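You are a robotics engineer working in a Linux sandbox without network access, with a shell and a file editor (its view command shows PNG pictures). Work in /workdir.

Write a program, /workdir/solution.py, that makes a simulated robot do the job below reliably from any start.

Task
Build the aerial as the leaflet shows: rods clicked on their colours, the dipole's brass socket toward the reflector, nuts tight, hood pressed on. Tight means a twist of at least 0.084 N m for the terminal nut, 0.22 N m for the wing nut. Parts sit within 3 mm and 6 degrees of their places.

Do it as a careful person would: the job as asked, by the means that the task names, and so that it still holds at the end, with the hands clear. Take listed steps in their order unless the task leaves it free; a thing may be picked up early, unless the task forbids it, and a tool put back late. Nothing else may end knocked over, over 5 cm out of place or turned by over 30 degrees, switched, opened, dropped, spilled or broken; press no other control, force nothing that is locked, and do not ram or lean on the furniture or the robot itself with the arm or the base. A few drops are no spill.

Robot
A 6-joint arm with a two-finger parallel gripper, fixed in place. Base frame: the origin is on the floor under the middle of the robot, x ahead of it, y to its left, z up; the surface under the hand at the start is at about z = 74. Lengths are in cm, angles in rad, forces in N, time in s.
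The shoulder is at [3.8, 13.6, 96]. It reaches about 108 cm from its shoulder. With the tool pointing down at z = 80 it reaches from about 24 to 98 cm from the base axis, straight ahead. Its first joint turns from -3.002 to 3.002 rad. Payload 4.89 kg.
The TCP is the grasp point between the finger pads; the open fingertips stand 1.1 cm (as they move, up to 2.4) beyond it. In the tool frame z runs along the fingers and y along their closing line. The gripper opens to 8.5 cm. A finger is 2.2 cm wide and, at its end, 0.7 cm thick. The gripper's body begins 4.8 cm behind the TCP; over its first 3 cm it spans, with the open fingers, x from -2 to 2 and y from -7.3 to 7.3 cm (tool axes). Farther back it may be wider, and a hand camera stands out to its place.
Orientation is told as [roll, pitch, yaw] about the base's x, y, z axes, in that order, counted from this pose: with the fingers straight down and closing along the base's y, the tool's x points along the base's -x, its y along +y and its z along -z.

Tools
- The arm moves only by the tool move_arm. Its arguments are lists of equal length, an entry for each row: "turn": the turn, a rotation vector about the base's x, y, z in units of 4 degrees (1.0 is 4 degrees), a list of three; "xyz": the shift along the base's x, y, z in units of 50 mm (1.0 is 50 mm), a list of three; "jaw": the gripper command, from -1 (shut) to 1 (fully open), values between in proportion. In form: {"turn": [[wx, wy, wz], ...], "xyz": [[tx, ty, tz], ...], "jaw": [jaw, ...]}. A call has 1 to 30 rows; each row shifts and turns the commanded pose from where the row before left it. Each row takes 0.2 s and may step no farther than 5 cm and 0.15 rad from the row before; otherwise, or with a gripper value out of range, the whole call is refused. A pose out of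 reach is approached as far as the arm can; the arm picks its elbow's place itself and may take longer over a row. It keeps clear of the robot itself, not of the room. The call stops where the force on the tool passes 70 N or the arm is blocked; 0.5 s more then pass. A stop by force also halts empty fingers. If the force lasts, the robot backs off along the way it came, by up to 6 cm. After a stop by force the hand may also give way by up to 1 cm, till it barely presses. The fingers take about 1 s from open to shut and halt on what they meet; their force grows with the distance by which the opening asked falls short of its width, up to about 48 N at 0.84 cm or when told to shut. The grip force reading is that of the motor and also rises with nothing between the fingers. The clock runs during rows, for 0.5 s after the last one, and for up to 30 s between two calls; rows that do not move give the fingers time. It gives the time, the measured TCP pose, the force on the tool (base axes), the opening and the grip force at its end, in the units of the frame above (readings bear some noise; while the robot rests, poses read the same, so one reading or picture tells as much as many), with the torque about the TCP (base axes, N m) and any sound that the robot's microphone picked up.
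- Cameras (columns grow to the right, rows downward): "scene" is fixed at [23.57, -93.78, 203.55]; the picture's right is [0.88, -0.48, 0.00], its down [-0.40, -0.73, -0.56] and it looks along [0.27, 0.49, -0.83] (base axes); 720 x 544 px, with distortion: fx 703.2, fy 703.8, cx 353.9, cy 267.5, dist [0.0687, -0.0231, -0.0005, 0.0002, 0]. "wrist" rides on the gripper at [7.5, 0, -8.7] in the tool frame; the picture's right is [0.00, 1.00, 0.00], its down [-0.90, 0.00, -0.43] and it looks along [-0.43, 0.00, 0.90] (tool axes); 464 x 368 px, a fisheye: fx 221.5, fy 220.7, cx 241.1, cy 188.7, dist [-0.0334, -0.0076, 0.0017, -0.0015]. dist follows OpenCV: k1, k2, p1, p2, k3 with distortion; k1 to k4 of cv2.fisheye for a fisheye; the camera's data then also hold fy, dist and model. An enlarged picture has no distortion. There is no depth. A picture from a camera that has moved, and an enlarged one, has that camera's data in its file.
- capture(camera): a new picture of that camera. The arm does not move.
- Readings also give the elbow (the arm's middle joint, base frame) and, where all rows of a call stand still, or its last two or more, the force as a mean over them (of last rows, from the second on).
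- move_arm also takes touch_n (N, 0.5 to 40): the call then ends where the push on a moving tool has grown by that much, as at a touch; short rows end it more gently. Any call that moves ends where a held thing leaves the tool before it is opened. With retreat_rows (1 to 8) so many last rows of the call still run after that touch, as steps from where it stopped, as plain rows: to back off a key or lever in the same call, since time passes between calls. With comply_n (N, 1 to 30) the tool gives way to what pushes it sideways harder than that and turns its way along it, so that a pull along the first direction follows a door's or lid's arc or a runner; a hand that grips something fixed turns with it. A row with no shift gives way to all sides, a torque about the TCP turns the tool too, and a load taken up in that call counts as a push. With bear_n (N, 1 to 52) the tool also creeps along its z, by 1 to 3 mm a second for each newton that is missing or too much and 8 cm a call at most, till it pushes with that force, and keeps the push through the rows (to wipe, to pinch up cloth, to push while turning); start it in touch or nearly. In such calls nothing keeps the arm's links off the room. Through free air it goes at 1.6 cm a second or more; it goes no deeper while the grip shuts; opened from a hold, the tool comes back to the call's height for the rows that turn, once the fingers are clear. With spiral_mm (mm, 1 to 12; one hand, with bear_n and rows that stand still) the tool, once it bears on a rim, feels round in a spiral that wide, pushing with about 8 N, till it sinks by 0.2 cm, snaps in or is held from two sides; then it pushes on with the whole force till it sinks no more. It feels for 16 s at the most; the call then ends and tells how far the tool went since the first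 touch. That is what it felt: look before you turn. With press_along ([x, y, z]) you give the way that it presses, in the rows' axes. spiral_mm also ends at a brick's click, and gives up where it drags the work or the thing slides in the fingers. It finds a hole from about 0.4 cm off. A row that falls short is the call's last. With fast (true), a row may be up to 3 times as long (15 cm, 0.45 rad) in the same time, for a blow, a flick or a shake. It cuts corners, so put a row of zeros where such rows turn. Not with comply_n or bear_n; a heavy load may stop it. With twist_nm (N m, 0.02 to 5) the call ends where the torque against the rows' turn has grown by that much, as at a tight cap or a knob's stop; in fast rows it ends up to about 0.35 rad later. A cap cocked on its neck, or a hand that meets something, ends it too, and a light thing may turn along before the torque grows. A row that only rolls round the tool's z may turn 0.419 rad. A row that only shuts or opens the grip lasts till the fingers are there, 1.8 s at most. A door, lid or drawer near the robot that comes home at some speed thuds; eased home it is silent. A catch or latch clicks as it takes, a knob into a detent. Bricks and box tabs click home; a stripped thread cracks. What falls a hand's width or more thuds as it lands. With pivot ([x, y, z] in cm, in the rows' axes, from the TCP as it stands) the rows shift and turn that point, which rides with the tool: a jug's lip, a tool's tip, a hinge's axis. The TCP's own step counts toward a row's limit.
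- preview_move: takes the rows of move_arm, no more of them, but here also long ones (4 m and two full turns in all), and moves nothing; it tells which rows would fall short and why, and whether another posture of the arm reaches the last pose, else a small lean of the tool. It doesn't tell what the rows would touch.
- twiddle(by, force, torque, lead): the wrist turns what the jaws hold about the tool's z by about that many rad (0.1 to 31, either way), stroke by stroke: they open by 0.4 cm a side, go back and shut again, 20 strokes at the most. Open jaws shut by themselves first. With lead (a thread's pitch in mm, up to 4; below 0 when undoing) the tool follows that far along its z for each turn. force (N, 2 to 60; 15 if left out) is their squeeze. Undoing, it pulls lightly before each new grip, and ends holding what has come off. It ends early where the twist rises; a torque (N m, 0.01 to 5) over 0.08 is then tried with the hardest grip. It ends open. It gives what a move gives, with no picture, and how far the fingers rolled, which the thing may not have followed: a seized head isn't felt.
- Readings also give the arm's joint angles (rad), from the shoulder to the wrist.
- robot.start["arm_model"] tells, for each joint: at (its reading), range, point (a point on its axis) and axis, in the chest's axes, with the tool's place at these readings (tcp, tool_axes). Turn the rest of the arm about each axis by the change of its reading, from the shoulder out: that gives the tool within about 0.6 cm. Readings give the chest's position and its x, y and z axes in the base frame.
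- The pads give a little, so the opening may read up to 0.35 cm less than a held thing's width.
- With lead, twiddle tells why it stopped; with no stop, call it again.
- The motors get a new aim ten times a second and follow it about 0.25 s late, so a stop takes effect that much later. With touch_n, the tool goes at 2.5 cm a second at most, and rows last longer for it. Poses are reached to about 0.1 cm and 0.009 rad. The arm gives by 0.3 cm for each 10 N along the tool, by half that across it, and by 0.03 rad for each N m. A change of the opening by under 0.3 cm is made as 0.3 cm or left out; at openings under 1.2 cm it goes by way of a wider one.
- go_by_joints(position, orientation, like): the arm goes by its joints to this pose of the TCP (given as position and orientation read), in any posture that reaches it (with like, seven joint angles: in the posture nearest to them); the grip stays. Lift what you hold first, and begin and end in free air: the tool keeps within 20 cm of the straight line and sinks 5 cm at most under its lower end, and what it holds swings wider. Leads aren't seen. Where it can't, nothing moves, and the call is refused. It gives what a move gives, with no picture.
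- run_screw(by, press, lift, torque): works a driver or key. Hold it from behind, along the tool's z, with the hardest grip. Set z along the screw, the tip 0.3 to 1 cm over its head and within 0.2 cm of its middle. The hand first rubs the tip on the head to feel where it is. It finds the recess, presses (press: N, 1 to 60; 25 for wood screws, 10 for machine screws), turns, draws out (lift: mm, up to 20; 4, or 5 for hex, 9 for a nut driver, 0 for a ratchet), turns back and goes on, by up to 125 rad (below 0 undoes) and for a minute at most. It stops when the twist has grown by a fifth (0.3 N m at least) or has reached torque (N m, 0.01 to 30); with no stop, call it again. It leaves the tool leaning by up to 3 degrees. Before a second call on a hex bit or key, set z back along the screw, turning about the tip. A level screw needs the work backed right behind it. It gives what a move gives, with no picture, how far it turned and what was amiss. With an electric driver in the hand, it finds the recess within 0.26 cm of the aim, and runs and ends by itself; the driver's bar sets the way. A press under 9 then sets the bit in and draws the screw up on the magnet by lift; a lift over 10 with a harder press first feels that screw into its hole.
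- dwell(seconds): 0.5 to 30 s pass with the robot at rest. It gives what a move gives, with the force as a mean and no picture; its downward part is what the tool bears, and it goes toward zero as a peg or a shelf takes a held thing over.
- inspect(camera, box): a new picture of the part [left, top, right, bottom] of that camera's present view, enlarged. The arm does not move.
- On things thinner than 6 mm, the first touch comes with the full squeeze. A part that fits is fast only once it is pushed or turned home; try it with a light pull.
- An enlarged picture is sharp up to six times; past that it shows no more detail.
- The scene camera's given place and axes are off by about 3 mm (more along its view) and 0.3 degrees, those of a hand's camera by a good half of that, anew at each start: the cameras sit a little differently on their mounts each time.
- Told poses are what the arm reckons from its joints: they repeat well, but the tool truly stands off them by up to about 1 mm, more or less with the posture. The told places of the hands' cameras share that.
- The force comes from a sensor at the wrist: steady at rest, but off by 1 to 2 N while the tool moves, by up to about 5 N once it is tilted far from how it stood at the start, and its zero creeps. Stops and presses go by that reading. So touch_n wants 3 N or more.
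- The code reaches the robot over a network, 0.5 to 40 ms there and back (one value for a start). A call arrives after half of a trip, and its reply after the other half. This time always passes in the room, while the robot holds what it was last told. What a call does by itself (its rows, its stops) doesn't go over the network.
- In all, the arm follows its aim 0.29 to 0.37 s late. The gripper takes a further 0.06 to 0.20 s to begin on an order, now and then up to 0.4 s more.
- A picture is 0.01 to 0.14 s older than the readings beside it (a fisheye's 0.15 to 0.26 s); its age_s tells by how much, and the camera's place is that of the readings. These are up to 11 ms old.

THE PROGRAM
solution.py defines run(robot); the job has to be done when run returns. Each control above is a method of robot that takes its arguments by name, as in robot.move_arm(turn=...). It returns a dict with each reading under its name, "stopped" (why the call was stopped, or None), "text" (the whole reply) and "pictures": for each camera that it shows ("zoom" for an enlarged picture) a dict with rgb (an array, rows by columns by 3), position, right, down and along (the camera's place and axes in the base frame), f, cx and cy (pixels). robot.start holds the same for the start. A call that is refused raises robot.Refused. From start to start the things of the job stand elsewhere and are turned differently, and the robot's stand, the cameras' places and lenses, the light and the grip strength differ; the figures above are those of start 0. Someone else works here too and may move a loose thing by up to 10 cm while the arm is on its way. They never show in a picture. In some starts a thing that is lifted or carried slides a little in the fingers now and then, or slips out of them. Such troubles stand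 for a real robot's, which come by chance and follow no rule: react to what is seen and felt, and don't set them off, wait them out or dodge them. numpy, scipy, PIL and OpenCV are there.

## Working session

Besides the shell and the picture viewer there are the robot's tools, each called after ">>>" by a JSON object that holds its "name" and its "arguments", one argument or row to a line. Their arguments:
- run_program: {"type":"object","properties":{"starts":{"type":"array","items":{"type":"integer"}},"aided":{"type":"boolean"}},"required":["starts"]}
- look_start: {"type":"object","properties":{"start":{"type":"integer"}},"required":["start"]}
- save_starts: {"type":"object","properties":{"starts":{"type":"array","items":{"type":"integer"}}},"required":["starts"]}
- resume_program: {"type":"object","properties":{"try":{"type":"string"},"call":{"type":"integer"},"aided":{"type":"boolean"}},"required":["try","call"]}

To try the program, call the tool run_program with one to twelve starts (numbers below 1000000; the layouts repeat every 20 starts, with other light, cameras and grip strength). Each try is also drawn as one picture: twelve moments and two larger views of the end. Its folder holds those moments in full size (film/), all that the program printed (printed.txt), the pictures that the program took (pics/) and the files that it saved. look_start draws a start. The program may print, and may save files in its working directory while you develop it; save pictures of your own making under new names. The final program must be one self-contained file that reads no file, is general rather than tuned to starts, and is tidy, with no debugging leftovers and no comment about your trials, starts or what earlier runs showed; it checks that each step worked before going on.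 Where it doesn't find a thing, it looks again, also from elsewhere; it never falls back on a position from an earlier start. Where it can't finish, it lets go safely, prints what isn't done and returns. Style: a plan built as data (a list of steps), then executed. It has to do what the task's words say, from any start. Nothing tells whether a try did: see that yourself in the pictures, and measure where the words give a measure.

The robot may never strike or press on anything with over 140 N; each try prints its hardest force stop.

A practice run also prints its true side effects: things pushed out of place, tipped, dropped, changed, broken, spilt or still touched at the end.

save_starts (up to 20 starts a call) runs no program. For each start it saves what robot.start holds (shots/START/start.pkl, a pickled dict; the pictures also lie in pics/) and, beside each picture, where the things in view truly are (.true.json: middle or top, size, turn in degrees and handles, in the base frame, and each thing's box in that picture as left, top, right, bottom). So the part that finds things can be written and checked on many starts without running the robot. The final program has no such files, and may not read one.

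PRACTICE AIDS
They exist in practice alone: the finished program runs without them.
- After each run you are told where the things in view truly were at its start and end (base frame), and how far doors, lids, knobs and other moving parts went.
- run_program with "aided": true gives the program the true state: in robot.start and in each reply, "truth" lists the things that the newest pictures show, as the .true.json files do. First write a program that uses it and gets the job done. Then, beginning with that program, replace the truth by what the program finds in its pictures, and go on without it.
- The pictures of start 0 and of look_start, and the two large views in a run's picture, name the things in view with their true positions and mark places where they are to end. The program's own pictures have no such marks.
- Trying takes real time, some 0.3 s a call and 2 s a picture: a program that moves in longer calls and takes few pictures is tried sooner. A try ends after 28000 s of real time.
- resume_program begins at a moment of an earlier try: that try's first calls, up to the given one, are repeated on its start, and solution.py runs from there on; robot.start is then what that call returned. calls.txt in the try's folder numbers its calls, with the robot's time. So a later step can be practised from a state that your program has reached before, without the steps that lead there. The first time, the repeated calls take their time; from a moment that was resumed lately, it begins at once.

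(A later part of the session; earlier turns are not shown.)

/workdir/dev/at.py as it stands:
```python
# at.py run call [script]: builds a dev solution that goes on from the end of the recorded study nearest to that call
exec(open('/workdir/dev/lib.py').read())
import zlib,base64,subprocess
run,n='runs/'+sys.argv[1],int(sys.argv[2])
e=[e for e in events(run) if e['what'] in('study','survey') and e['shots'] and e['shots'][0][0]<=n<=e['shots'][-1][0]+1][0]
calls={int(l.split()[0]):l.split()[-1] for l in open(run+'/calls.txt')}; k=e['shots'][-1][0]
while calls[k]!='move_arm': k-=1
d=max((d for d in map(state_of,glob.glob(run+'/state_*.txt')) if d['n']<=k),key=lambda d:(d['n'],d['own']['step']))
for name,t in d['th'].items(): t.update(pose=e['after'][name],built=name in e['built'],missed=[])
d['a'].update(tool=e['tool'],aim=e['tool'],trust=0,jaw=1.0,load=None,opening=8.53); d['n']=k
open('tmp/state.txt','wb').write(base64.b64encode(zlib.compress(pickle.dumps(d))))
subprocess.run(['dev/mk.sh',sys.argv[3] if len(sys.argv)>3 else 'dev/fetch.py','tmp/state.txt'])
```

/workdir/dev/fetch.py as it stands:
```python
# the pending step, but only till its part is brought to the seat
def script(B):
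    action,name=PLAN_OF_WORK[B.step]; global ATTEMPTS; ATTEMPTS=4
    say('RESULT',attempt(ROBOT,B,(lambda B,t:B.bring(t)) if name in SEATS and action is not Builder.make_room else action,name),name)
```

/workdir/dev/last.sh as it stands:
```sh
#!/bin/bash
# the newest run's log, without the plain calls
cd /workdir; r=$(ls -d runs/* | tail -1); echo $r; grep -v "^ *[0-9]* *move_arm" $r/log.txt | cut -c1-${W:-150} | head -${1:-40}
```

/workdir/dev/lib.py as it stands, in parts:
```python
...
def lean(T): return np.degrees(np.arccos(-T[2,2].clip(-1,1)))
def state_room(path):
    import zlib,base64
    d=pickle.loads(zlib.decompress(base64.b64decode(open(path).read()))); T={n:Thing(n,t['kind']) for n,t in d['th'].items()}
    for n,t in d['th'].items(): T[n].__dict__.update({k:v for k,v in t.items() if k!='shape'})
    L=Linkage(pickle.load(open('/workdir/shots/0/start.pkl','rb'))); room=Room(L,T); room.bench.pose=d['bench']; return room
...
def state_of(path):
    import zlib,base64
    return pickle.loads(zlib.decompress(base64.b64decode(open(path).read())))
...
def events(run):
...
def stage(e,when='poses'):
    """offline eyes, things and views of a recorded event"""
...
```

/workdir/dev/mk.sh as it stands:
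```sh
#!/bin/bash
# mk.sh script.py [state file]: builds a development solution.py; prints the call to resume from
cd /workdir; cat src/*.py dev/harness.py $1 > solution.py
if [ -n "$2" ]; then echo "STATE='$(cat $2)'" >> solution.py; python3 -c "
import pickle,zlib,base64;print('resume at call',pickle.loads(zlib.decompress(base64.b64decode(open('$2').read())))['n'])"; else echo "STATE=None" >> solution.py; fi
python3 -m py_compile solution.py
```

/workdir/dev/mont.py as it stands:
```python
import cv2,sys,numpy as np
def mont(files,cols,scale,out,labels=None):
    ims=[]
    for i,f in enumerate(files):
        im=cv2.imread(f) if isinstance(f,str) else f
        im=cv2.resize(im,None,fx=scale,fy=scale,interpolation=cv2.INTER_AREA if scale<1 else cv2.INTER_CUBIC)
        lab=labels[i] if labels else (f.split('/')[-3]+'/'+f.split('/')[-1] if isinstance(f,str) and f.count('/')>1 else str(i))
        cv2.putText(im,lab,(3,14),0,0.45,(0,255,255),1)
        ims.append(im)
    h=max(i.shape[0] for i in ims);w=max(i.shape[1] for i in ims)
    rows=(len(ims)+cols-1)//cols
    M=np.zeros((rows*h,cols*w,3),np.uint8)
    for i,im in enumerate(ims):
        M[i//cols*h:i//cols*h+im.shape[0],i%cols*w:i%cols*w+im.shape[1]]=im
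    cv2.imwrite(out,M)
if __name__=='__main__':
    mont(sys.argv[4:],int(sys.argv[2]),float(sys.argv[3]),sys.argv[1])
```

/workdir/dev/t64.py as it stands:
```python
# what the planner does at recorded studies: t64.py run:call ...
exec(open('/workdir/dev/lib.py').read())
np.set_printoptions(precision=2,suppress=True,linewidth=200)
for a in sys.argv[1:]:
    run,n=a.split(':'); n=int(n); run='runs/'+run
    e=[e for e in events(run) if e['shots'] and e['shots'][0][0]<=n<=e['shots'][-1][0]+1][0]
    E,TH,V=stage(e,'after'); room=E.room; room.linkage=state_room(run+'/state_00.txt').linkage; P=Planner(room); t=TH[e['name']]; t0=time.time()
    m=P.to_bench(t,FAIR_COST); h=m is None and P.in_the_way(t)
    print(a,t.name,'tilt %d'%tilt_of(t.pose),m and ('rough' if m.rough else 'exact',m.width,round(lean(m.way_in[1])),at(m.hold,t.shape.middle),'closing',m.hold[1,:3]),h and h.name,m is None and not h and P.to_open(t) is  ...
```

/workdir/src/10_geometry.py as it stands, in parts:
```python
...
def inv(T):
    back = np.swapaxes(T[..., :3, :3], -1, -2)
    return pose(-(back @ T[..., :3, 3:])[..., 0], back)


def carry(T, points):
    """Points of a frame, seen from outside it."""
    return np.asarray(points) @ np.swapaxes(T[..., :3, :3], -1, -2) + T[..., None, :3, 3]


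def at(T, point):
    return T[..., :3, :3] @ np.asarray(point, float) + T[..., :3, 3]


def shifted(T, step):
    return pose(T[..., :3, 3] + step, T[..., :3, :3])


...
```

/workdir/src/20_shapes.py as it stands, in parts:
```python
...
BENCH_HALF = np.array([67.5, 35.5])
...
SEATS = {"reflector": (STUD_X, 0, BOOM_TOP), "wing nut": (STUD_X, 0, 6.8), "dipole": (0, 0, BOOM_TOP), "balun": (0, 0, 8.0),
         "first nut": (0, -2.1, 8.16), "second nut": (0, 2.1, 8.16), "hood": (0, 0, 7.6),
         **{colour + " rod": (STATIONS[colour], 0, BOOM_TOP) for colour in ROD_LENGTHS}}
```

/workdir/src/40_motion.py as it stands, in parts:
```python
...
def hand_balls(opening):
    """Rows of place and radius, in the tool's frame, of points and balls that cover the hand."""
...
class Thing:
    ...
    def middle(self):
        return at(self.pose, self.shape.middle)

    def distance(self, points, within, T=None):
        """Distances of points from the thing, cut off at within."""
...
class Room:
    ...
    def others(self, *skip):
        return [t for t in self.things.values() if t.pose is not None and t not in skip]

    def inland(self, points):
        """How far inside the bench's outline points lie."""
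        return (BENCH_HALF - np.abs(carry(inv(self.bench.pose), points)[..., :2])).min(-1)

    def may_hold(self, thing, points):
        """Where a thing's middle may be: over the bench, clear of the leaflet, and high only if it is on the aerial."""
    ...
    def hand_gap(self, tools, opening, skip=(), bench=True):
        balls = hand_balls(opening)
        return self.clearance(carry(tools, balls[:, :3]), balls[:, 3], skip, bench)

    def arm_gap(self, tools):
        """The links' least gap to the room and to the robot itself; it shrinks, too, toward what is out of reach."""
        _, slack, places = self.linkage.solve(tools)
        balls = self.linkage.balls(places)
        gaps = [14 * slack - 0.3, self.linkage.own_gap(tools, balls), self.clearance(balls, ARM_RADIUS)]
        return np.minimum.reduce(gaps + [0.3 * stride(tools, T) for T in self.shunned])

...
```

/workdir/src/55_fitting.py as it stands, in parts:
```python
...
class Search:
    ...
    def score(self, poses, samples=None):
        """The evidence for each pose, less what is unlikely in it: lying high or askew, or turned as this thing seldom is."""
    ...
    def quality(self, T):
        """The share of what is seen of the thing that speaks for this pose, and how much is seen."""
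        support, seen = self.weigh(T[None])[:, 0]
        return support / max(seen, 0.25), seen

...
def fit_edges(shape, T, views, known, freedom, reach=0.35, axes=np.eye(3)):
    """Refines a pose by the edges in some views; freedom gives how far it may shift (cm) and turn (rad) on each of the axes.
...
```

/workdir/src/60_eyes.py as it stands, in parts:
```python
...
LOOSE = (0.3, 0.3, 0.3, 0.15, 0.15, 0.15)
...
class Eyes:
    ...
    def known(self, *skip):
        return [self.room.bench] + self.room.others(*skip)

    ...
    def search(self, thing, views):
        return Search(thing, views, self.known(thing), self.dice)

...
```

>>> {"name": "resume_program", "arguments": {
  "try": "054_start108",
  "call": 235
}}

```text
start 108: the program ran to its end; ended at 453 s after 94 calls; force stops 0; side effects: wj wing nut is still touched; picture: runs/056_start108/film.png
truly, at the start (base frame, cm): reflector bar middle [69.6, -50.8, 75.0], turned 57.0 degrees; balun board middle [54.3, -62.5, 75.1], turned 130.0 degrees; wing nut middle [61.0, -62.0, 74.7], turned 50.0 degrees; folded dipole middle [45.1, -18.7, 76.1], turned 145.0 degrees; terminal nut middle [35.9, -43.4, 74.6], turned -121.0 degrees; terminal nut middle [37.5, -48.7, 74.6], turned 175.0 degrees; weather hood middle [37.2, -65.7, 75.4], turned -15.0 degrees; director rod middle [68.6, -4.2, 75.0], turned 21.0 degrees; director rod middle [50.3, 35.0, 75.0], turned 121.0 degrees; director rod middle [58.5, 20.9, 75.0], turned 48.0 degrees; director rod middle [47.0, 2.2, 75.0], turned 91.0 degrees; director rod middle [42.4, 21.7, 75.0], turned -131.0 degrees; short batten middle [52.8, -45.0, 75.2], turned -90.0 degrees
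truly, at the end (base frame, cm): reflector bar middle [56.3, 2.8, 79.8], turned 90.0 degrees; balun board middle [40.8, -36.2, 74.6], turned 45.0 degrees; wing nut middle [56.3, 2.8, 82.3], turned -90.0 degrees; folded dipole middle [45.1, -18.7, 76.1], turned 145.0 degrees; terminal nut middle [35.9, -43.4, 74.6], turned -121.0 degrees; terminal nut middle [37.5, -48.7, 74.6], turned 175.0 degrees; weather hood middle [37.2, -65.7, 75.4], turned -15.0 degrees; director rod middle [70.4, 15.0, 75.0], turned -75.0 degrees; director rod middle [50.3, 35.0, 75.0], turned 121.0 degrees; director rod middle [58.5, 20.9, 75.0], turned 48.0 degrees; director rod middle [64.4, 36.0, 75.5], turned -45.0 degrees; director rod middle [42.4, 21.7, 75.0], turned -131.0 degrees; long batten middle [49.1, 22.0, 75.2], turned -70.0 degrees; leaflet middle [88.1, -11.3, 87.3], turned -90.0 degrees
 282 SETBACK the wing nut has turned in the fingers op [4.52, 2.13, 1.51, 1.51]
<lambda>, wing nut: the wing nut has turned in the fingers
 329 RESULT True wing nut
```

```bash
cd /workdir && dev/last.sh | grep -v "in_hand"; timeout 100 python3 dev/at.py 054_start112 379
```

```text
runs/056_start108
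 244 study wing nut True [59.6 -60.8 74.8] tilt 84 lift 0.00 
 253 study balun True [54.3 -62.5 75.2] tilt 13 lift 0.00 
 253 pick balun w1.30 lean 13/0 hold [0.00 0.00 2.34] out [0.0 0.0 3.0] to [40.9 -36.0 74.0] tilt 0
 259   gripped 1.2
 275 study wing nut True [59.6 -60.8 74.8] tilt 83 lift 0.00 
 275 pick wing nut w3.50 lean 4/4 hold [0.80 0.11 1.87] out [0.0 0.0 3.0] to [60.1 -61.4 74.7] tilt 83
 282 SETBACK the wing nut has turned in the fingers op [4.52, 2.13, 1.51, 1.51]
 296 study wing nut True [64.6 -45.2 74.6] tilt 120 lift 0.00 
 296 pick wing nut w3.70 lean 40/51 hold [-0.33 -0.00 2.19] out [0.0 -0.0 3.0] to [70.5 -35.6 74.3] tilt 28
 302   gripped 3.72
 318 study wing nut True [70.5 -35.7 74.8] tilt 0 lift -0.00 
 318 pick wing nut w3.70 lean 0/0 hold [0.00 0.00 2.10] out [-0.0 0.0 3.0] to [56.4 2.9 80.8] tilt 0
 324   gripped 3.69
 329   brought wing nut [0.00 -0.03 0.61]
 329 RESULT True wing nut
resume at call 377
```

>>> {"name": "resume_program", "arguments": {
  "try": "054_start112",
  "call": 377
}}

```text
start 112: the program ran to its end; ended at 617 s after 69 calls; force stops 0; side effects: wj wing nut is still touched; picture: runs/057_start112/film.png
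truly, at the start (base frame, cm): 
truly, at the end (base frame, cm): 
 393 SETBACK the wing nut has turned in the fingers op [3.48, 1.7, 0.81, 0.81]
<lambda>, wing nut: the wing nut has turned in the fingers
 446 RESULT True wing nut
```

```bash
cd /workdir && dev/last.sh | grep -v "in_hand"; timeout 100 python3 dev/at.py 054_start112 403
```

```text
runs/057_start112
 386 study wing nut True [58.2 5.4 80.6] tilt 97 lift 5.82 
 386 pick wing nut w2.50 lean 4/4 hold [-0.40 0.05 2.20] out [0.0 0.0 3.0] to [57.5 5.8 80.7] tilt 97
 393 SETBACK the wing nut has turned in the fingers op [3.48, 1.7, 0.81, 0.81]
 407 study wing nut True [54.3 28.9 74.6] tilt 119 lift 0.00 
 407 pick wing nut w3.70 lean 49/41 hold [-0.43 -0.00 2.25] out [0.0 -0.0 3.0] to [53.6 28.6 74.3] tilt 28
 413   gripped 3.74
 430 study wing nut True [53.6 28.4 74.8] tilt 0 lift 0.00 
 430 pick wing nut w3.70 lean 0/0 hold [0.00 0.00 2.10] out [0.0 0.0 3.0] to [56.3 7.7 80.8] tilt 0
 436   gripped 3.66
 446   brought wing nut [-0.01 0.04 0.61]
 446 RESULT True wing nut
resume at call 401
```

>>> {"name": "resume_program", "arguments": {
  "try": "054_start112",
  "call": 401
}}

```text
start 112: the program ran to its end; ended at 682 s after 94 calls; force stops 0; side effects: wj wing nut is still touched; picture: runs/058_start112/film.png
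truly, at the start (base frame, cm): 
truly, at the end (base frame, cm): 
 495 RESULT True wing nut
```

```bash
cd /workdir && dev/last.sh | grep -v "in_hand"
```

```text
runs/058_start112
 410 study wing nut True [66.6 6.2 74.6] tilt 120 lift 0.00 
 419 study red rod True [66.4 11.4 75.0] tilt 89 lift 0.00 
 419 pick red rod w3.00 lean 14/14 hold [-0.14 -0.00 1.86] out [0.5 1.2 1.2] to [74.7 28.9 75.0] tilt 89
 425   gripped 3.0
 442 study wing nut True [66.6 6.2 74.6] tilt 119 lift 0.01 
 442 pick wing nut w2.00 lean 38/38 hold [-0.80 0.12 2.20] out [-0.0 -1.8 1.2] to [65.9 6.1 75.0] tilt 119
 448   gripped 0.85
 462 study wing nut True [54.0 29.4 74.6] tilt 119 lift 0.00 
 462 pick wing nut w3.70 lean 54/36 hold [-0.45 -0.00 2.18] out [0.0 -0.0 3.0] to [53.6 28.6 74.3] tilt 28
 468   gripped 3.74
 484 study wing nut True [53.5 28.5 74.8] tilt 0 lift 0.00 
 484 pick wing nut w3.70 lean 0/0 hold [0.00 0.00 2.10] out [-0.0 -0.0 3.0] to [56.3 7.7 80.8] tilt 0
 490   gripped 3.66
 495   brought wing nut [-0.01 0.01 0.64]
 495 RESULT True wing nut
```

```bash
cd /workdir; cat > dev/t65.py <<'EOF'
# score of the true place against the best found, in surveys: t65.py run name x y z
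exec(open('/workdir/dev/lib.py').read())
np.set_printoptions(precision=1,suppress=True,linewidth=200)
run,name=sys.argv[1:3]; p=np.array(list(map(float,sys.argv[3:6])))
for e in [e for e in events(run) if e['what']=='survey' and e['poses'][name] is None][:int(os.environ.get('N',7))]:
    E,TH,V=stage(e,'poses'); t=TH[name]; S=E.search(t,V); out=[]
    for allowed in (lambda q:np.linalg.norm(q-p,axis=-1)<1.5,lambda q:E.room.may_hold(t,q)):
        T=S.run(allowed); out.append('none' if T is None else '%s sc %.2f q %.2f seen %.1f e %.2f'%(at(T,t.shape.middle),S.score(T[None])[0],*S.quality(T),fit_edges(t.shape,T,V,E.known(t),LOOSE)[1]))
    print(e['n'],' | '.join(out),flush=True)
EOF
timeout 280 python3 dev/t65.py runs/054_start110 "wing nut" 55 -7.1 75.3 & N=5 timeout 280 python3 dev/t65.py runs/054_start112 "wing nut" 58.2 5.4 80.5 > tmp/a.txt; wait; cat tmp/a.txt; sed -n '/^def jig_shape/,/^def /p' src/20_shapes.py
```

```text
191 [55.3 -5.9 74.9] sc -0.05 q 0.08 seen 1.6 e 0.51 | [31.7 33.1 74.7] sc -0.09 q 0.00 seen 2.1 e 0.28
212 [55.2 -5.9 74.8] sc -0.01 q 0.11 seen 1.6 e 0.52 | [30.9 35.  74.7] sc -0.09 q 0.00 seen 2.1 e 0.14
233 [54.3 -6.9 74.7] sc -0.09 q -0.03 seen 2.8 e 0.51 | [100.5  13.   74.6] sc 0.58 q 0.55 seen 1.5 e 0.22
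263 [55.5 -8.3 74.9] sc 0.01 q 0.17 seen 1.2 e 0.54 | [100.5  10.3  74.6] sc 0.16 q 0.50 seen 0.8 e 0.20
284 [54.6 -7.2 75.5] sc -0.05 q 0.05 seen 2.3 e 0.59 | [100.5  12.9  74.6] sc 0.23 q 0.59 seen 0.8 e 0.16
320 [55.4 -8.2 74.8] sc -0.04 q 0.11 seen 1.3 e 0.50 | [98.1 15.8 75.5] sc 0.46 q 0.33 seen 2.4 e 0.29
350 [55.2 -8.3 75.1] sc -0.03 q 0.12 seen 1.3 e 0.52 | [98.4 15.8 75. ] sc 0.40 q 0.31 seen 2.2 e 0.27
250 none | [37.2 24.2 74.9] sc 0.31 q 0.39 seen 1.3 e 0.25
280 none | [99.3  7.  75.1] sc 0.41 q 0.72 seen 0.9 e 0.29
301 none | [99.4  9.9 75.1] sc 0.46 q 0.77 seen 0.9 e 0.20
322 none | [99.3  9.6 75.1] sc 0.68 q 0.69 seen 1.4 e 0.26
352 none | [99.3  7.9 75.2] sc 0.20 q 0.54 seen 0.8 e 0.19
def jig_shape():
    bands = [box(colour, (x - 1.5, x + 1.5), both(0.76), (4.49, 6.01), 0.1) for colour, x in STATIONS.items()]
    borders = [stripe((x + end, 0.76 * n[1], 5.25 + 0.76 * n[2]), np.cross(X, n), 0.62, n)
               for x in STATIONS.values() for end in both(1.5) for n in (Y, Z, -Y)]
    pips = [tube("metal", (x, 0, 6), (x, 0, 6.38), 0.3) for x in STATIONS.values()]
    posts = [box("navy", (x - 0.75, x + 0.75), both(1.72), (0.6, 5.45), 0.12) for x in (-4.4, 20.25)]
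    caps = [box("black", xs, both(0.77), (4.48, 6.02), 0.08) for xs in ((-11.05, -10.7), (30.4, 30.75))]
    screws = [tube("metal", (x, y, 0.6), (x, y, 0.75), 0.3) for x in (-4.4, 20.25) for y in both(2.7)]
    return Shape([box("navy", (-7.45, 23.95), both(3.5), (0, 0.6), 0.1), box("metal", (-10.7, 30.4), both(0.75), (4.5, 6), 0.1),
                  box("metal", (3.5, 12.5), (-2.85, -1.45), (0.6, 0.61)), tube("metal", (STUD_X, 0, 6), (STUD_X, 0, 7.8), 0.3)]
                 + bands + pips + posts + caps + screws, borders, spacing=0.8)


def batten_shape(length):
```

```bash
cd /workdir && ls runs/054_start107/ && cat > dev/t66.py <<'EOF'
exec(open('/workdir/dev/lib.py').read())
np.set_printoptions(precision=2,suppress=True,linewidth=200)
f='runs/054_start107/state_05.txt'; d=state_of(f); room=state_room(f); room.linkage.__dict__.update(d['link']); a=d['a']; T=a['aim']
print(T,a['opening'],a['jaw'],'lean',lean(T),'inland',room.inland(T[:3,3]))
L=shifted(T,np.array([0,.5,1,2,4,7,11])[:,None]*Z); print('up: hand',room.hand_gap(L,8.5),'arm',room.arm_gap(L))
L=shifted(T,-np.array([0,.5,1,2,4,7,11])[:,None]*T[:3,2]); print('back: hand',room.hand_gap(L,8.5),'arm',room.arm_gap(L))
print({t.name:(t.distance(carry(T,hand_balls(8.5)[:,:3]),9)-hand_balls(8.5)[:,3]).min().round(2) for t in room.others()})
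m=[]
for f in sorted(glob.glob('runs/0[45]*/state_00.txt')):
    room=state_room(f); m.append(min((BENCH_HALF[1]-at(inv(room.bench.pose),t.middle())[1]).round(1) for t in room.others() if t.name in SEATS))
print(sorted(m)[:12])
EOF
timeout 100 python3 dev/t66.py; awk '$1>=686' runs/054_start107/log.txt | cut -c1-200 | head -12
```

```text
calls.txt
events.pkl
film
film.png
log.txt
pics
printed.txt
solution.py
state_00.txt
state_01.txt
state_02.txt
state_03.txt
state_04.txt
state_05.txt
[[-0.62  0.26 -0.74 41.64]
 [ 0.17  0.97  0.2  76.27]
 [ 0.76 -0.   -0.65 78.85]
 [ 0.    0.    0.    1.  ]] 8.44 1.0 lean 49.82578023064573 inland [23.02]
up: hand [1.88 2.14 2.46 3.   3.   3.   3.  ] arm [0.57 0.54 0.52 0.51 0.55 0.84 2.41]
back: hand [ 1.88  2.35  2.83  3.    1.78 -0.11 -2.36] arm [ 0.57  0.25 -0.07 -0.7  -1.95 -3.62 -3.14]
{'jig': np.float64(4.8), 'leaflet': np.float64(4.36), 'board': np.float64(4.8), 'long batten': np.float64(4.8), 'short batten': np.float64(4.8), 'dipole': np.float64(1.88), 'red rod': np.float64(4.8), 'orange rod': np.float64(4.8), 'yellow rod': np.float64(4.8), 'green rod': np.float64(4.8), 'blue rod': np.float64(4.8), 'reflector': np.float64(4.8), 'hood': np.float64(4.8), 'balun': np.float64(4.8), 'first nut': np.float64(4.8), 'second nut': np.float64(4.8), 'wing nut': np.float64(4.8)}
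 686 study dipole True [38.3 79.7 76.4] tilt 147 lift 0.17 
 686 pick dipole w7.40 lean 7/50 hold [1.02 0.00 0.90] out [0.0 -0.0 3.0] to [38.6 77.1 76.1] tilt 89
 692   gripped 7.39
 694   in_hand dipole near [0.07 0.00 0.00][0.0 0.2 -0.0] 0.41 far [-0.09 0.01 0.28][0.0 -0.6 -0.0] 0.55 
 696     move_arm {'touch_n': 3} 8 p [39.11 76.98 76.59] F [-2.8 -2.1 -1.2] M [0.25 -0.09 -0.30] op 7.39 stopped in row 8: touch 
 699 SETBACK there is no free way op [7.39, 7.39, 8.44, 8.44]
 699 SETBACK there is no free way op [7.39, 7.39, 8.44, 8.44]
 699 SETBACK there is no free way op [7.39, 7.39, 8.44, 8.44]
 699 SETBACK there is no free way op [7.39, 7.39, 8.44, 8.44]
 699 SETBACK there is no free way op [7.39, 7.39, 8.44, 8.44]
 699 === done False click_on dipole t 952.3 cpu 105
 699 FAILED click_on dipoleTraceback (most recent call last):
  File "/workdir/dev/t66.py", line 10, in <module>
    room=state_room(f); m.append(min((BENCH_HALF[1]-at(inv(room.bench.pose),t.middle())[1]).round(1) for t in room.others() if t.name in SEATS))
                                 ~~~^^^^^^^^^^^^^^^^^^^^^^^^^^^^^^^^^^^^^^^^^^^^^^^^^^^^^^^^^^^^^^^^^^^^^^^^^^^^^^^^^^^^^^^^^^^^^^^^^^^^^^^^^^^
ValueError: min() iterable argument is empty
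```

```bash
cd /workdir && wc -l src/*.py && ls dev && ls runs 2>/dev/null | tail -20; ls
```

```text
    96 src/10_geometry.py
   226 src/20_shapes.py
   137 src/30_arm.py
   247 src/40_motion.py
   175 src/50_pictures.py
   258 src/55_fitting.py
   307 src/60_eyes.py
   372 src/65_planning.py
   115 src/70_handling.py
   182 src/80_building.py
    39 src/90_plan.py
  2154 total
at.py
base0.py
collect.py
drop.py
e1.py
ed.py
exp0.py
fetch.py
full.py
harness.py
l.sh
last.sh
lib.py
meas.py
mk.sh
mont.py
offs.py
picks.py
r1.py
s1.py
s2.py
s3.py
s4.py
s5.py
s6.py
s_drag.py
s_prev.py
s_wing.py
s_wing2.py
t1.py
t10.py
t11.py
t12.py
t13.py
t14.py
t15.py
t16.py
t17.py
t18.py
t19.py
t2.py
t20.py
t21.py
t22.py
t23.py
t24.py
t25.py
t26.py
t27.py
t28.py
t29.py
t3.py
t30.py
t31.py
t32.py
t33.py
t34.py
t35.py
t36.py
t37.py
t38.py
t39.py
t4.py
t40.py
t41.py
t42.py
t43.py
t44.py
t45.py
t46.py
t47.py
t48.py
t49.py
t5.py
t50.py
t51.py
t52.py
t53.py
t54.py
t55.py
t56.py
t57.py
t58.py
t59.py
t6.py
t60.py
t61.py
t62.py
t63.py
t64.py
t65.py
t66.py
t7.py
t8.py
t9.py
top.py
two.sh
z.py
045_start96
050_start101
050_start102
050_start103
050_start104
050_start105
050_start107
051_start105
052_start105
053_start105
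054_start103
054_start107
054_start108
054_start109
054_start110
054_start112
055_start109
056_start108
057_start112
058_start112
__pycache__
dev
pics
runs
shots
solution.py
src
start0
tmp
```

```bash
cd /workdir && cat src/60_eyes.py
```

```text
# ---------------------------------------------------------------- looking

PLAN_AXIS = np.arange(-170.0, 171.0)
PLAN = np.stack([*np.meshgrid(PLAN_AXIS, PLAN_AXIS), np.full((len(PLAN_AXIS),) * 2, BENCH_Z)], -1)


def greenish(rgb):
    shades = np.log(rgb + 4.0)
    over_red, over_blue = shades[..., 1] - shades[..., 0], shades[..., 1] - shades[..., 2]
    return (over_red > 0.2) & (over_red < 0.75) & (over_blue > -0.03) & (over_red + 2 * over_blue > 0.38) & (rgb[..., 1] > 35)


def green_plan(picture):
    """A picture as a plan of the bench's level: 1 where it shows green, below 0 where it doesn't, 0 outside it."""
    local = carry(inv(camera_of(picture)), PLAN)
    angle = np.arctan2(np.linalg.norm(local[..., :2], axis=-1), local[..., 2])[..., None]
    off = angle if picture.get("model") == "fisheye" else np.tan(np.minimum(angle, 1.0))
    off = off * (1 + np.polyval([*picture.get("dist", (0, 0))[1::-1], 0], off ** 2))
    pixels = np.where(angle < 1.15, unit(local[..., :2]) * off * picture["f"] + [picture["cx"], picture["cy"]], -9)
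    green = greenish(cv2.GaussianBlur(picture["rgb"], (0, 0), 1.2)).astype(np.float32)
    return cv2.remap(1.4 * green - 0.4, pixels.astype(np.float32), None, cv2.INTER_LINEAR)


def bench_in(pictures):
    """The bench's pose, with y pointing away from the robot; None if too little of it shows."""
    plans = np.array([green_plan(picture) for picture in pictures])
    plan = np.where(plans.max(0) > 0, plans.max(0), plans.min(0))
    best, found = 0.35, None
    for axes in rot(np.radians(np.arange(-180.0, 0))[:, None] * Z):
        places = PLAN @ axes.T
        askew = cv2.remap(plan, (places[..., :2] - PLAN_AXIS[0]).astype(np.float32), None, cv2.INTER_LINEAR)
        cover = cv2.blur(askew, tuple(int(n) for n in 2 * BENCH_HALF), borderType=cv2.BORDER_CONSTANT)
        if cover.max() > best:
            best, found = cover.max(), pose(places.reshape(-1, 3)[cover.argmax()], axes)
    if found is not None and inv(found)[1, 3] > 0:
        found = found @ pose(axes=rot(np.pi * Z))
    return found


SIGHTS = unit([(-0.09, 0.45, 1), (-0.58, 0, 1), (-0.09, -0.45, 1)])
SURVEY_FLOOR = 102.5
FOUND = 0.2
LEVEL = (0.5, 0.5, 0.005, 0.001, 0.001, 0.05)
FLUSH = (0.5, 0.5, 0.002, 0.001, 0.001, 0.1)
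NUDGED = (0.1, 0.1, 0.005, 0.003, 0.003, 0.01)
PINCHED = (0.02, 0.05, 0.002, 0.0005, 0.002, 0.0005)
SIDEWAYS = (0.03, 0.3, 0.001, 0.0001, 0.0001, 0.0001)
SLID = (0.1, 0.05, 0.1, 0.0005, 0.05, 0.0005)
LOOSE = (0.3, 0.3, 0.3, 0.15, 0.15, 0.15)
LEADS = {"nut": knurl_lead, "hood": hollow_lead}


class Eyes:
    """Finds things with the wrist camera and keeps their poses in the room up to date."""

    def __init__(self, robot, arm, room):
        self.robot, self.arm, self.room = robot, arm, room
        self.lens = robot.start["pictures"]["wrist"]
        self.mount = inv(arm.tool) @ camera_of(self.lens)
        self.correction, self.gains = pose(), np.ones(3)
        self.dice = np.random.default_rng(1)

    def known(self, *skip):
        return [self.room.bench] + self.room.others(*skip)

    def view(self, target, radius):
        """An enlarged picture of what lies within a radius of the target."""
        local = at(inv(self.arm.tool @ self.mount), target)
        angle = np.arctan2(np.hypot(*local[:2]), local[2])
        angle *= 1 + np.polyval([*self.lens["dist"][::-1], 0], angle ** 2)
        half = np.clip(self.lens["f"] * np.arctan(radius / np.linalg.norm(local)), 39, 130)
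        middle = np.array([self.lens["cx"], self.lens["cy"]]) + self.lens["f"] * angle * unit(local[:2])
        middle = np.clip(middle, half, np.array(self.lens["rgb"].shape[1::-1]) - half)
        reply = self.robot.inspect(camera="wrist", box=np.r_[middle - half, middle + half].tolist())
        view = View(reply["pictures"]["zoom"], self.arm.tool, self.arm.opening)
        view.adjust(self.correction, self.gains)
        return view

    def stances(self, target, sights, yaws, tilts, distances, banks=(0,)):
        """Sets of tool poses, each set with one orientation, that have the target in these sights; and how awkward each is."""
        outward = target - self.room.linkage.base
        choices = itertools.product(yaws, np.radians(tilts), np.radians(banks), distances)
        yaw, tilt, bank, distance = np.array(list(choices)).T[..., None]
        azimuth = np.arctan2(outward[1], outward[0])
        axes = rot(azimuth * Z) @ rot(bank * X - tilt * Y) @ rot(yaw * Z) @ TOOL_DOWN
        places = target - (distance[..., None] * sights + self.mount[:3, 3]) @ np.swapaxes(axes, 1, 2)
        costs = 0.1 * np.abs(yaw - yaws[0]) + 0.4 * np.abs(tilt) + 2 * np.abs(bank) + 0.6 * np.log(distance)
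        return pose(places, axes[:, None]), costs[:, 0]

    def find_bench(self):
        """Finds the bench in the first pictures, or else with the hand raised and turned; returns the pictures."""
        pictures = list(self.robot.start["pictures"].values())
        for yaw in (0.8, -1.6, 0.8):
            self.room.bench.pose = bench_in(pictures)
            if self.room.bench.pose is not None:
                return pictures
            self.arm.move(pose((*self.arm.aim[:2, 3], 120), rot(yaw * Z) @ self.arm.aim[:3, :3]), rest=2)
            pictures += [self.robot.capture(camera=name)["pictures"][name] for name in ("scene", "wrist")]
        raise Setback("the bench is not to be seen")

    def overview(self, yaw):
        """Views of the whole bench, taken from above everything on it."""
        targets = [(x, -18, 0) for x in np.linspace(-50, 50, 5)] + [(x, 14, 0) for x in np.linspace(50, -50, 5)]
        targets = carry(self.room.bench.pose, targets)
        first = np.linalg.norm(targets - self.arm.aim[:3, 3], axis=1).argmin()
        views, balls = [], hand_balls(FULL_OPENING)
        self.arm.spread()
        self.arm.travel(self.room.raised(self.arm.aim, SURVEY_FLOOR - BENCH_Z, FULL_OPENING, None))
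        for target in np.roll(targets, -first, 0):
            tools, costs = self.stances(target, unit([(-0.14, 0, 1)]), [yaw, 0.0], range(-20, 50, 10), (42, 48, 56))
            tools = tools[:, 0]
            high = (carry(tools, balls[:, :3])[..., 2] - balls[:, 3]).min(-1) > SURVEY_FLOOR
            costs[~high | (self.room.gap(tools, FULL_OPENING) < 2.5)] = np.inf
            if np.isfinite(costs.min()):
                self.arm.travel(tools[costs.argmin()])
                views.append(self.view(target, 26))
        return views

    def begin(self):
        """Finds the bench, the light and the things; returns the views that show them."""
        pictures = self.find_bench()
        views = self.overview(0.0)
        refined = bench_in(pictures + [view.picture for view in views])
        self.room.bench.pose = self.room.bench.pose if refined is None else refined
        pixels = np.concatenate([view.small[self.room.inland(view.floor()) > 2] for view in views])
        self.gains = BENCH_GREEN / np.median(pixels[greenish(pixels)], 0)
        self.correct(self.correction, views)
        self.identify(views)
        return views

    def survey(self):
        """Looks over the whole bench again, with the camera turned another way."""
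        self.identify(self.overview(self.dice.uniform(-1.2, 1.2)))

    def search(self, thing, views):
        return Search(thing, views, self.known(thing), self.dice)

    def gone(self, thing, views):
        quality, seen = self.search(thing, views).quality(thing.pose)
        return seen > 0.6 and quality < (0.45 if thing.kind in WOODEN else 0)

    def identify(self, views):
        """Seeks each thing that has no pose yet or is no longer where it was; doubtful finds get a second search."""
        loose = [t for t in self.room.things.values() if not t.built]
        for thing in [t for t in loose if t.pose is not None and self.gone(t, views)]:
            thing.pose = None
        sought = [t for t in loose if t.pose is None]
        for _ in range(2):
            doubtful = []
            for thing in sought:
                search = self.search(thing, views)
                guesses, thing.pose = thing.guesses(), None
                T = search.run(lambda places: self.room.may_hold(thing, places) & thing.possible(places), guesses)
                quality, seen = (0, 0) if T is None else search.quality(T)
                if quality > FOUND and seen > 0.4:
                    thing.pose = self.aligned(thing, T, views)
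                doubtful += [thing] * int(quality < 0.5)
            sought = doubtful
        for thing in [t for t in sought if t.pose is None]:
            thing.missed.clear()

    def aligned(self, thing, T, views):
        """Draws the pose of a flat thing onto its edges. The leaflet's print misleads, so it is tried from several places."""
        if thing.kind == "leaflet":
            fits = [fit_edges(thing.shape, T @ pose(step * Y), views, self.known(thing), LEVEL, 1.5) for step in np.arange(-4.5, 2, 1.5)]
            T = max(fits, key=lambda fit: fit[1])[0]
        return fit_edges(thing.shape, T, views, self.known(thing), LEVEL, 0.8)[0] if thing.kind in FLAT else T

    @staticmethod
    def off_centre(view):
        """How far to the side of the tool's axis a view shows the middle between the fingers."""
        pads = view.tool @ pose([(0, y, fingertip(view.opening)) for y in both(view.opening / 2 + 0.36)])
        fits = [fit_edges(SHAPES["pad"], T, [view], [], SIDEWAYS, 0.25, view.tool[:3, :3])[0] for T in pads]
        return np.mean((inv(view.tool) @ fits)[:, 1, 3])

    def correct(self, correction, views):
        self.correction = correction
        for view in views:
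            view.adjust(correction, self.gains)

    def calibrate(self, earlier):
        """Sees the jig and the fingers from several sides, which tells how the camera sits; then corrects the poses."""
        jig, views, fingers = self.room.things["jig"], [], []
        for yaw, x in ((-1.6, 14.0), (0.0, 2.0), (1.6, 8.0)):
            target = at(jig.pose, (x, 0, BOOM_TOP))
            tools, costs = self.stances(target, SIGHTS, [yaw, 0.7 * yaw, 0.4 * yaw], (0, 15, 30), (19, 24))
            costs[self.room.gap(tools, FULL_OPENING).min(-1) < 2.5] = np.inf
            for tool in tools[costs.argmin()] if np.isfinite(costs.min()) else []:
                self.arm.travel(tool)
                views += [self.view(target, 10), self.view(target, 5)]
            fingers.append(self.view(at(self.arm.tool, fingertip(FULL_OPENING) * Z), FULL_OPENING / 2 + 1.5))
        self.correct(fit_mount(jig, views, self.known(jig), self.gains), fingers)
        aside = np.clip(np.median([self.off_centre(view) for view in fingers]), -0.15, 0.15)
        self.correct(shifted(self.correction, -aside * Y), earlier + views)
        jig.pose = fit_edges(jig.shape, jig.pose, views, self.known(jig), LEVEL, 0.2)[0]
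        for thing in self.room.others(jig):
            freedom = LEVEL if thing.kind in FLAT else LOOSE
            thing.pose = fit_edges(thing.shape, thing.pose, earlier, self.known(thing), freedom, 0.6)[0]

    def viewpoints(self, thing, yaw):
        """Three tool poses from which as much as may be of a thing shows; None if the hand can't get near."""
        target, shape = thing.middle(), thing.shape
        yaws = wrap(yaw + np.radians([0, 45, -45, 90, -90, 135, -135]))
        tools, costs = self.stances(target, SIGHTS, yaws, (0, 15, 30, 45, -25), (21, 26, 33), (0, 25, -25))
        marks = carry(thing.pose, shape.skin[self.dice.permutation(len(shape.skin))[:50], :3]) + 0.2 * Z
        near = [t for t in self.room.others(thing) if t.distance(target[None], 20)[0] < 20]
        best, chosen = np.inf, None
        for i in np.argsort(costs):
            if costs[i] < best and self.room.gap(tools[i], FULL_OPENING).min() > 2.2:
                hidden = [np.any([t.shape.hides(carry(inv(t.pose), marks), at(inv(t.pose), eye)) for t in near], 0)
                          for eye in at(tools[i], self.mount[:3, 3])]
                best, chosen = min((best, chosen), (costs[i] + 1.5 * np.mean(hidden), i), key=lambda pair: pair[0])
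        return None if chosen is None else tools[chosen]

    def follow(self, things, views):
        """Seeks near by those of the things that the views show to have moved."""
        for thing in [t for t in things if not t.built and t.pose is not None and self.gone(t, views)]:
            search, before = self.search(thing, views), thing.middle()
            T = search.run(lambda places: np.linalg.norm(places - before, axis=-1) < 14 + thing.shape.radius)
            thing.pose = self.aligned(thing, T, views) if T is not None and search.quality(T)[0] > FOUND + 0.1 else None

    def study(self, thing, yaw=0.0):
        """Measures a thing's pose from close by; tells whether it was there to be measured."""
        before, wide, close = thing.middle(), [], []
        self.arm.spread()
        tools = self.viewpoints(thing, yaw)
        if tools is None:
            return thing.lose()
        for tool in tools if gap(self.arm.aim, tools[0])[0] < gap(self.arm.aim, tools[-1])[0] else tools[::-1]:
            self.arm.travel(tool)
            wide.append(self.view(before, max(11, thing.shape.radius + 2)))
            close.append(self.view(before, min(thing.shape.radius + 1.6, 4.8)))
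        self.follow([thing] + self.room.others(thing), wide)
        if thing.pose is None or np.linalg.norm(thing.middle() - before) > 1.5:
            return False
        views = close + wide if thing.shape.radius > 4 else close
        search = self.search(thing, views)
        T = search.run(lambda places: np.linalg.norm(places - before, axis=-1) < 3 + 0.3 * thing.shape.radius, [thing.pose], 4000)
        fits = [self.settled(thing, *fit_edges(thing.shape, T, views, self.known(thing), LOOSE), views)]
        fits += self.rivals(thing, T, search, views) if thing.kind == "reflector" else []
        T, edges = max(fits, key=lambda fit: search.quality(fit[0])[0] + fit[1])
        thing.pose = self.right_way_round(thing, T, search, close)
        if search.quality(thing.pose)[0] + edges < 0.55 or edges < 0.25:
            return thing.lose()
        return np.linalg.norm(thing.middle() - before) < 1.5

    def settled(self, thing, T, edges, views):
        """The pose laid flat on the bench, where that fits the edges about as well and clashes with nothing."""
        upward = T[:3, :3] @ max(rests_of(thing.kind)[:, 2], key=lambda up: up @ T[2, :3])
        swing = swing_onto(upward, Z)
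        flat = laid(thing.shape, at(T, thing.shape.middle), rot(swing) @ T[:3, :3])
        flat, share = fit_edges(thing.shape, flat, views, self.known(thing), FLUSH, 0.2 + 1.5 * np.linalg.norm(swing))
        free = self.room.clearance(carry(flat, thing.shape.outline), 0.0, (thing,), bench=False) > -0.1
        return (flat, share) if free and share > 0.85 * edges else (shifted(T, max(-lowest(thing.shape, T), 0) * Z), edges)

    def rivals(self, thing, T, search, views):
        """More fits of the reflector: it has few marks along its length, and its mirroring flank can pass for its top."""
        shape, known, across = thing.shape, self.known(thing), unit(np.cross(T[:3, 1], Z))
        level = np.c_[across, np.cross(Z, across), Z]
        middles = carry(pose(at(T, shape.middle), level), [(x, y, 0) for x in spread(1.6, 0.1) for y in spread(1.6, 0.15)])
        grids = [laid(shape, middles, np.tile(level @ rest, (len(middles), 1, 1))) for rest in rests_of(thing.kind)[1:3]]
        return ([fit_edges(shape, grid[search.score(grid).argmax()], views, known, FLUSH) for grid in grids]
                + [self.settled(thing, *fit_edges(shape, T @ pose(y * Y), views, known, LOOSE), views) for y in both(0.45)])

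    def locate(self, thing):
        """Measures a thing's pose, seeking it over the whole bench if need be."""
        for attempt in range(6):
            if thing.pose is None:
                self.survey()
            if thing.pose is not None and self.study(thing, self.dice.uniform(-1.5, 1.5) * (attempt > 1)):
                return
        raise Setback("the %s is not to be found" % thing.name)

    def still_there(self, thing):
        """Whether a picture of what lies before the fingers agrees with a thing's pose."""
        views = [self.view(self.focus(thing, thing.pose), min(thing.shape.radius + 1.5, 5))]
        T, edges = fit_edges(thing.shape, thing.pose, views, self.known(thing), NUDGED, 0.4, views[0].camera[:3, :3])
        quality, seen = self.search(thing, views).quality(T)
        moved = np.linalg.norm(at(T, thing.shape.middle) - thing.middle())
        return seen < 0.15 or (quality + edges > 0.2 and edges > 0.2 and moved < 0.35)

    def in_hand(self, thing, hold):
        """How a thing sits in the fingers: as supposed but for a small sideways error, unless it has clearly slid."""
        tool, shape, known = self.arm.tool, thing.shape, self.known(thing)
        views = [self.view(self.focus(thing, tool @ hold), min(shape.radius + 1.5, 5))]
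        near, share = fit_edges(shape, tool @ hold, views, known, PINCHED, 0.15, tool[:3, :3])
        far, better = max((fit_edges(shape, tool @ hold, views, known, SLID, reach, tool[:3, :3]) for reach in (0.5, 1.2)),
                          key=lambda fit: fit[1])
        return inv(tool) @ (far if better > share + 0.22 else near)

    def focus(self, thing, T):
        """The point of a thing's length that is nearest to the fingers."""
        along = at(inv(T), self.arm.tool[:3, 3])[1]
        return at(T, thing.shape.middle + Y * np.clip(along, *both(max(thing.shape.high[1] - 4, 0))))

    @staticmethod
    def right_way_round(thing, T, search, views):
        """Tells apart the poses of a thing that have almost the same outline."""
        if thing.kind == "dipole":
            twins = np.array([T, T @ pose(axes=rot(np.pi * Z))])
            return twins[search.weigh(twins)[0].argmax()]
        if thing.kind in LEADS and LEADS[thing.kind](T, views) < 0:
            T = turned(T, np.pi * T[:3, 0], at(T, thing.shape.middle))
        if thing.kind == "nut":
            level = unit(np.cross(Z, T[:3, 2])) if abs(T[2, 2]) < 0.95 else T[:3, 1]
            return pose(T[:3, 3], np.c_[np.cross(level, T[:3, 2]), level, T[:3, 2]])
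        return T
```

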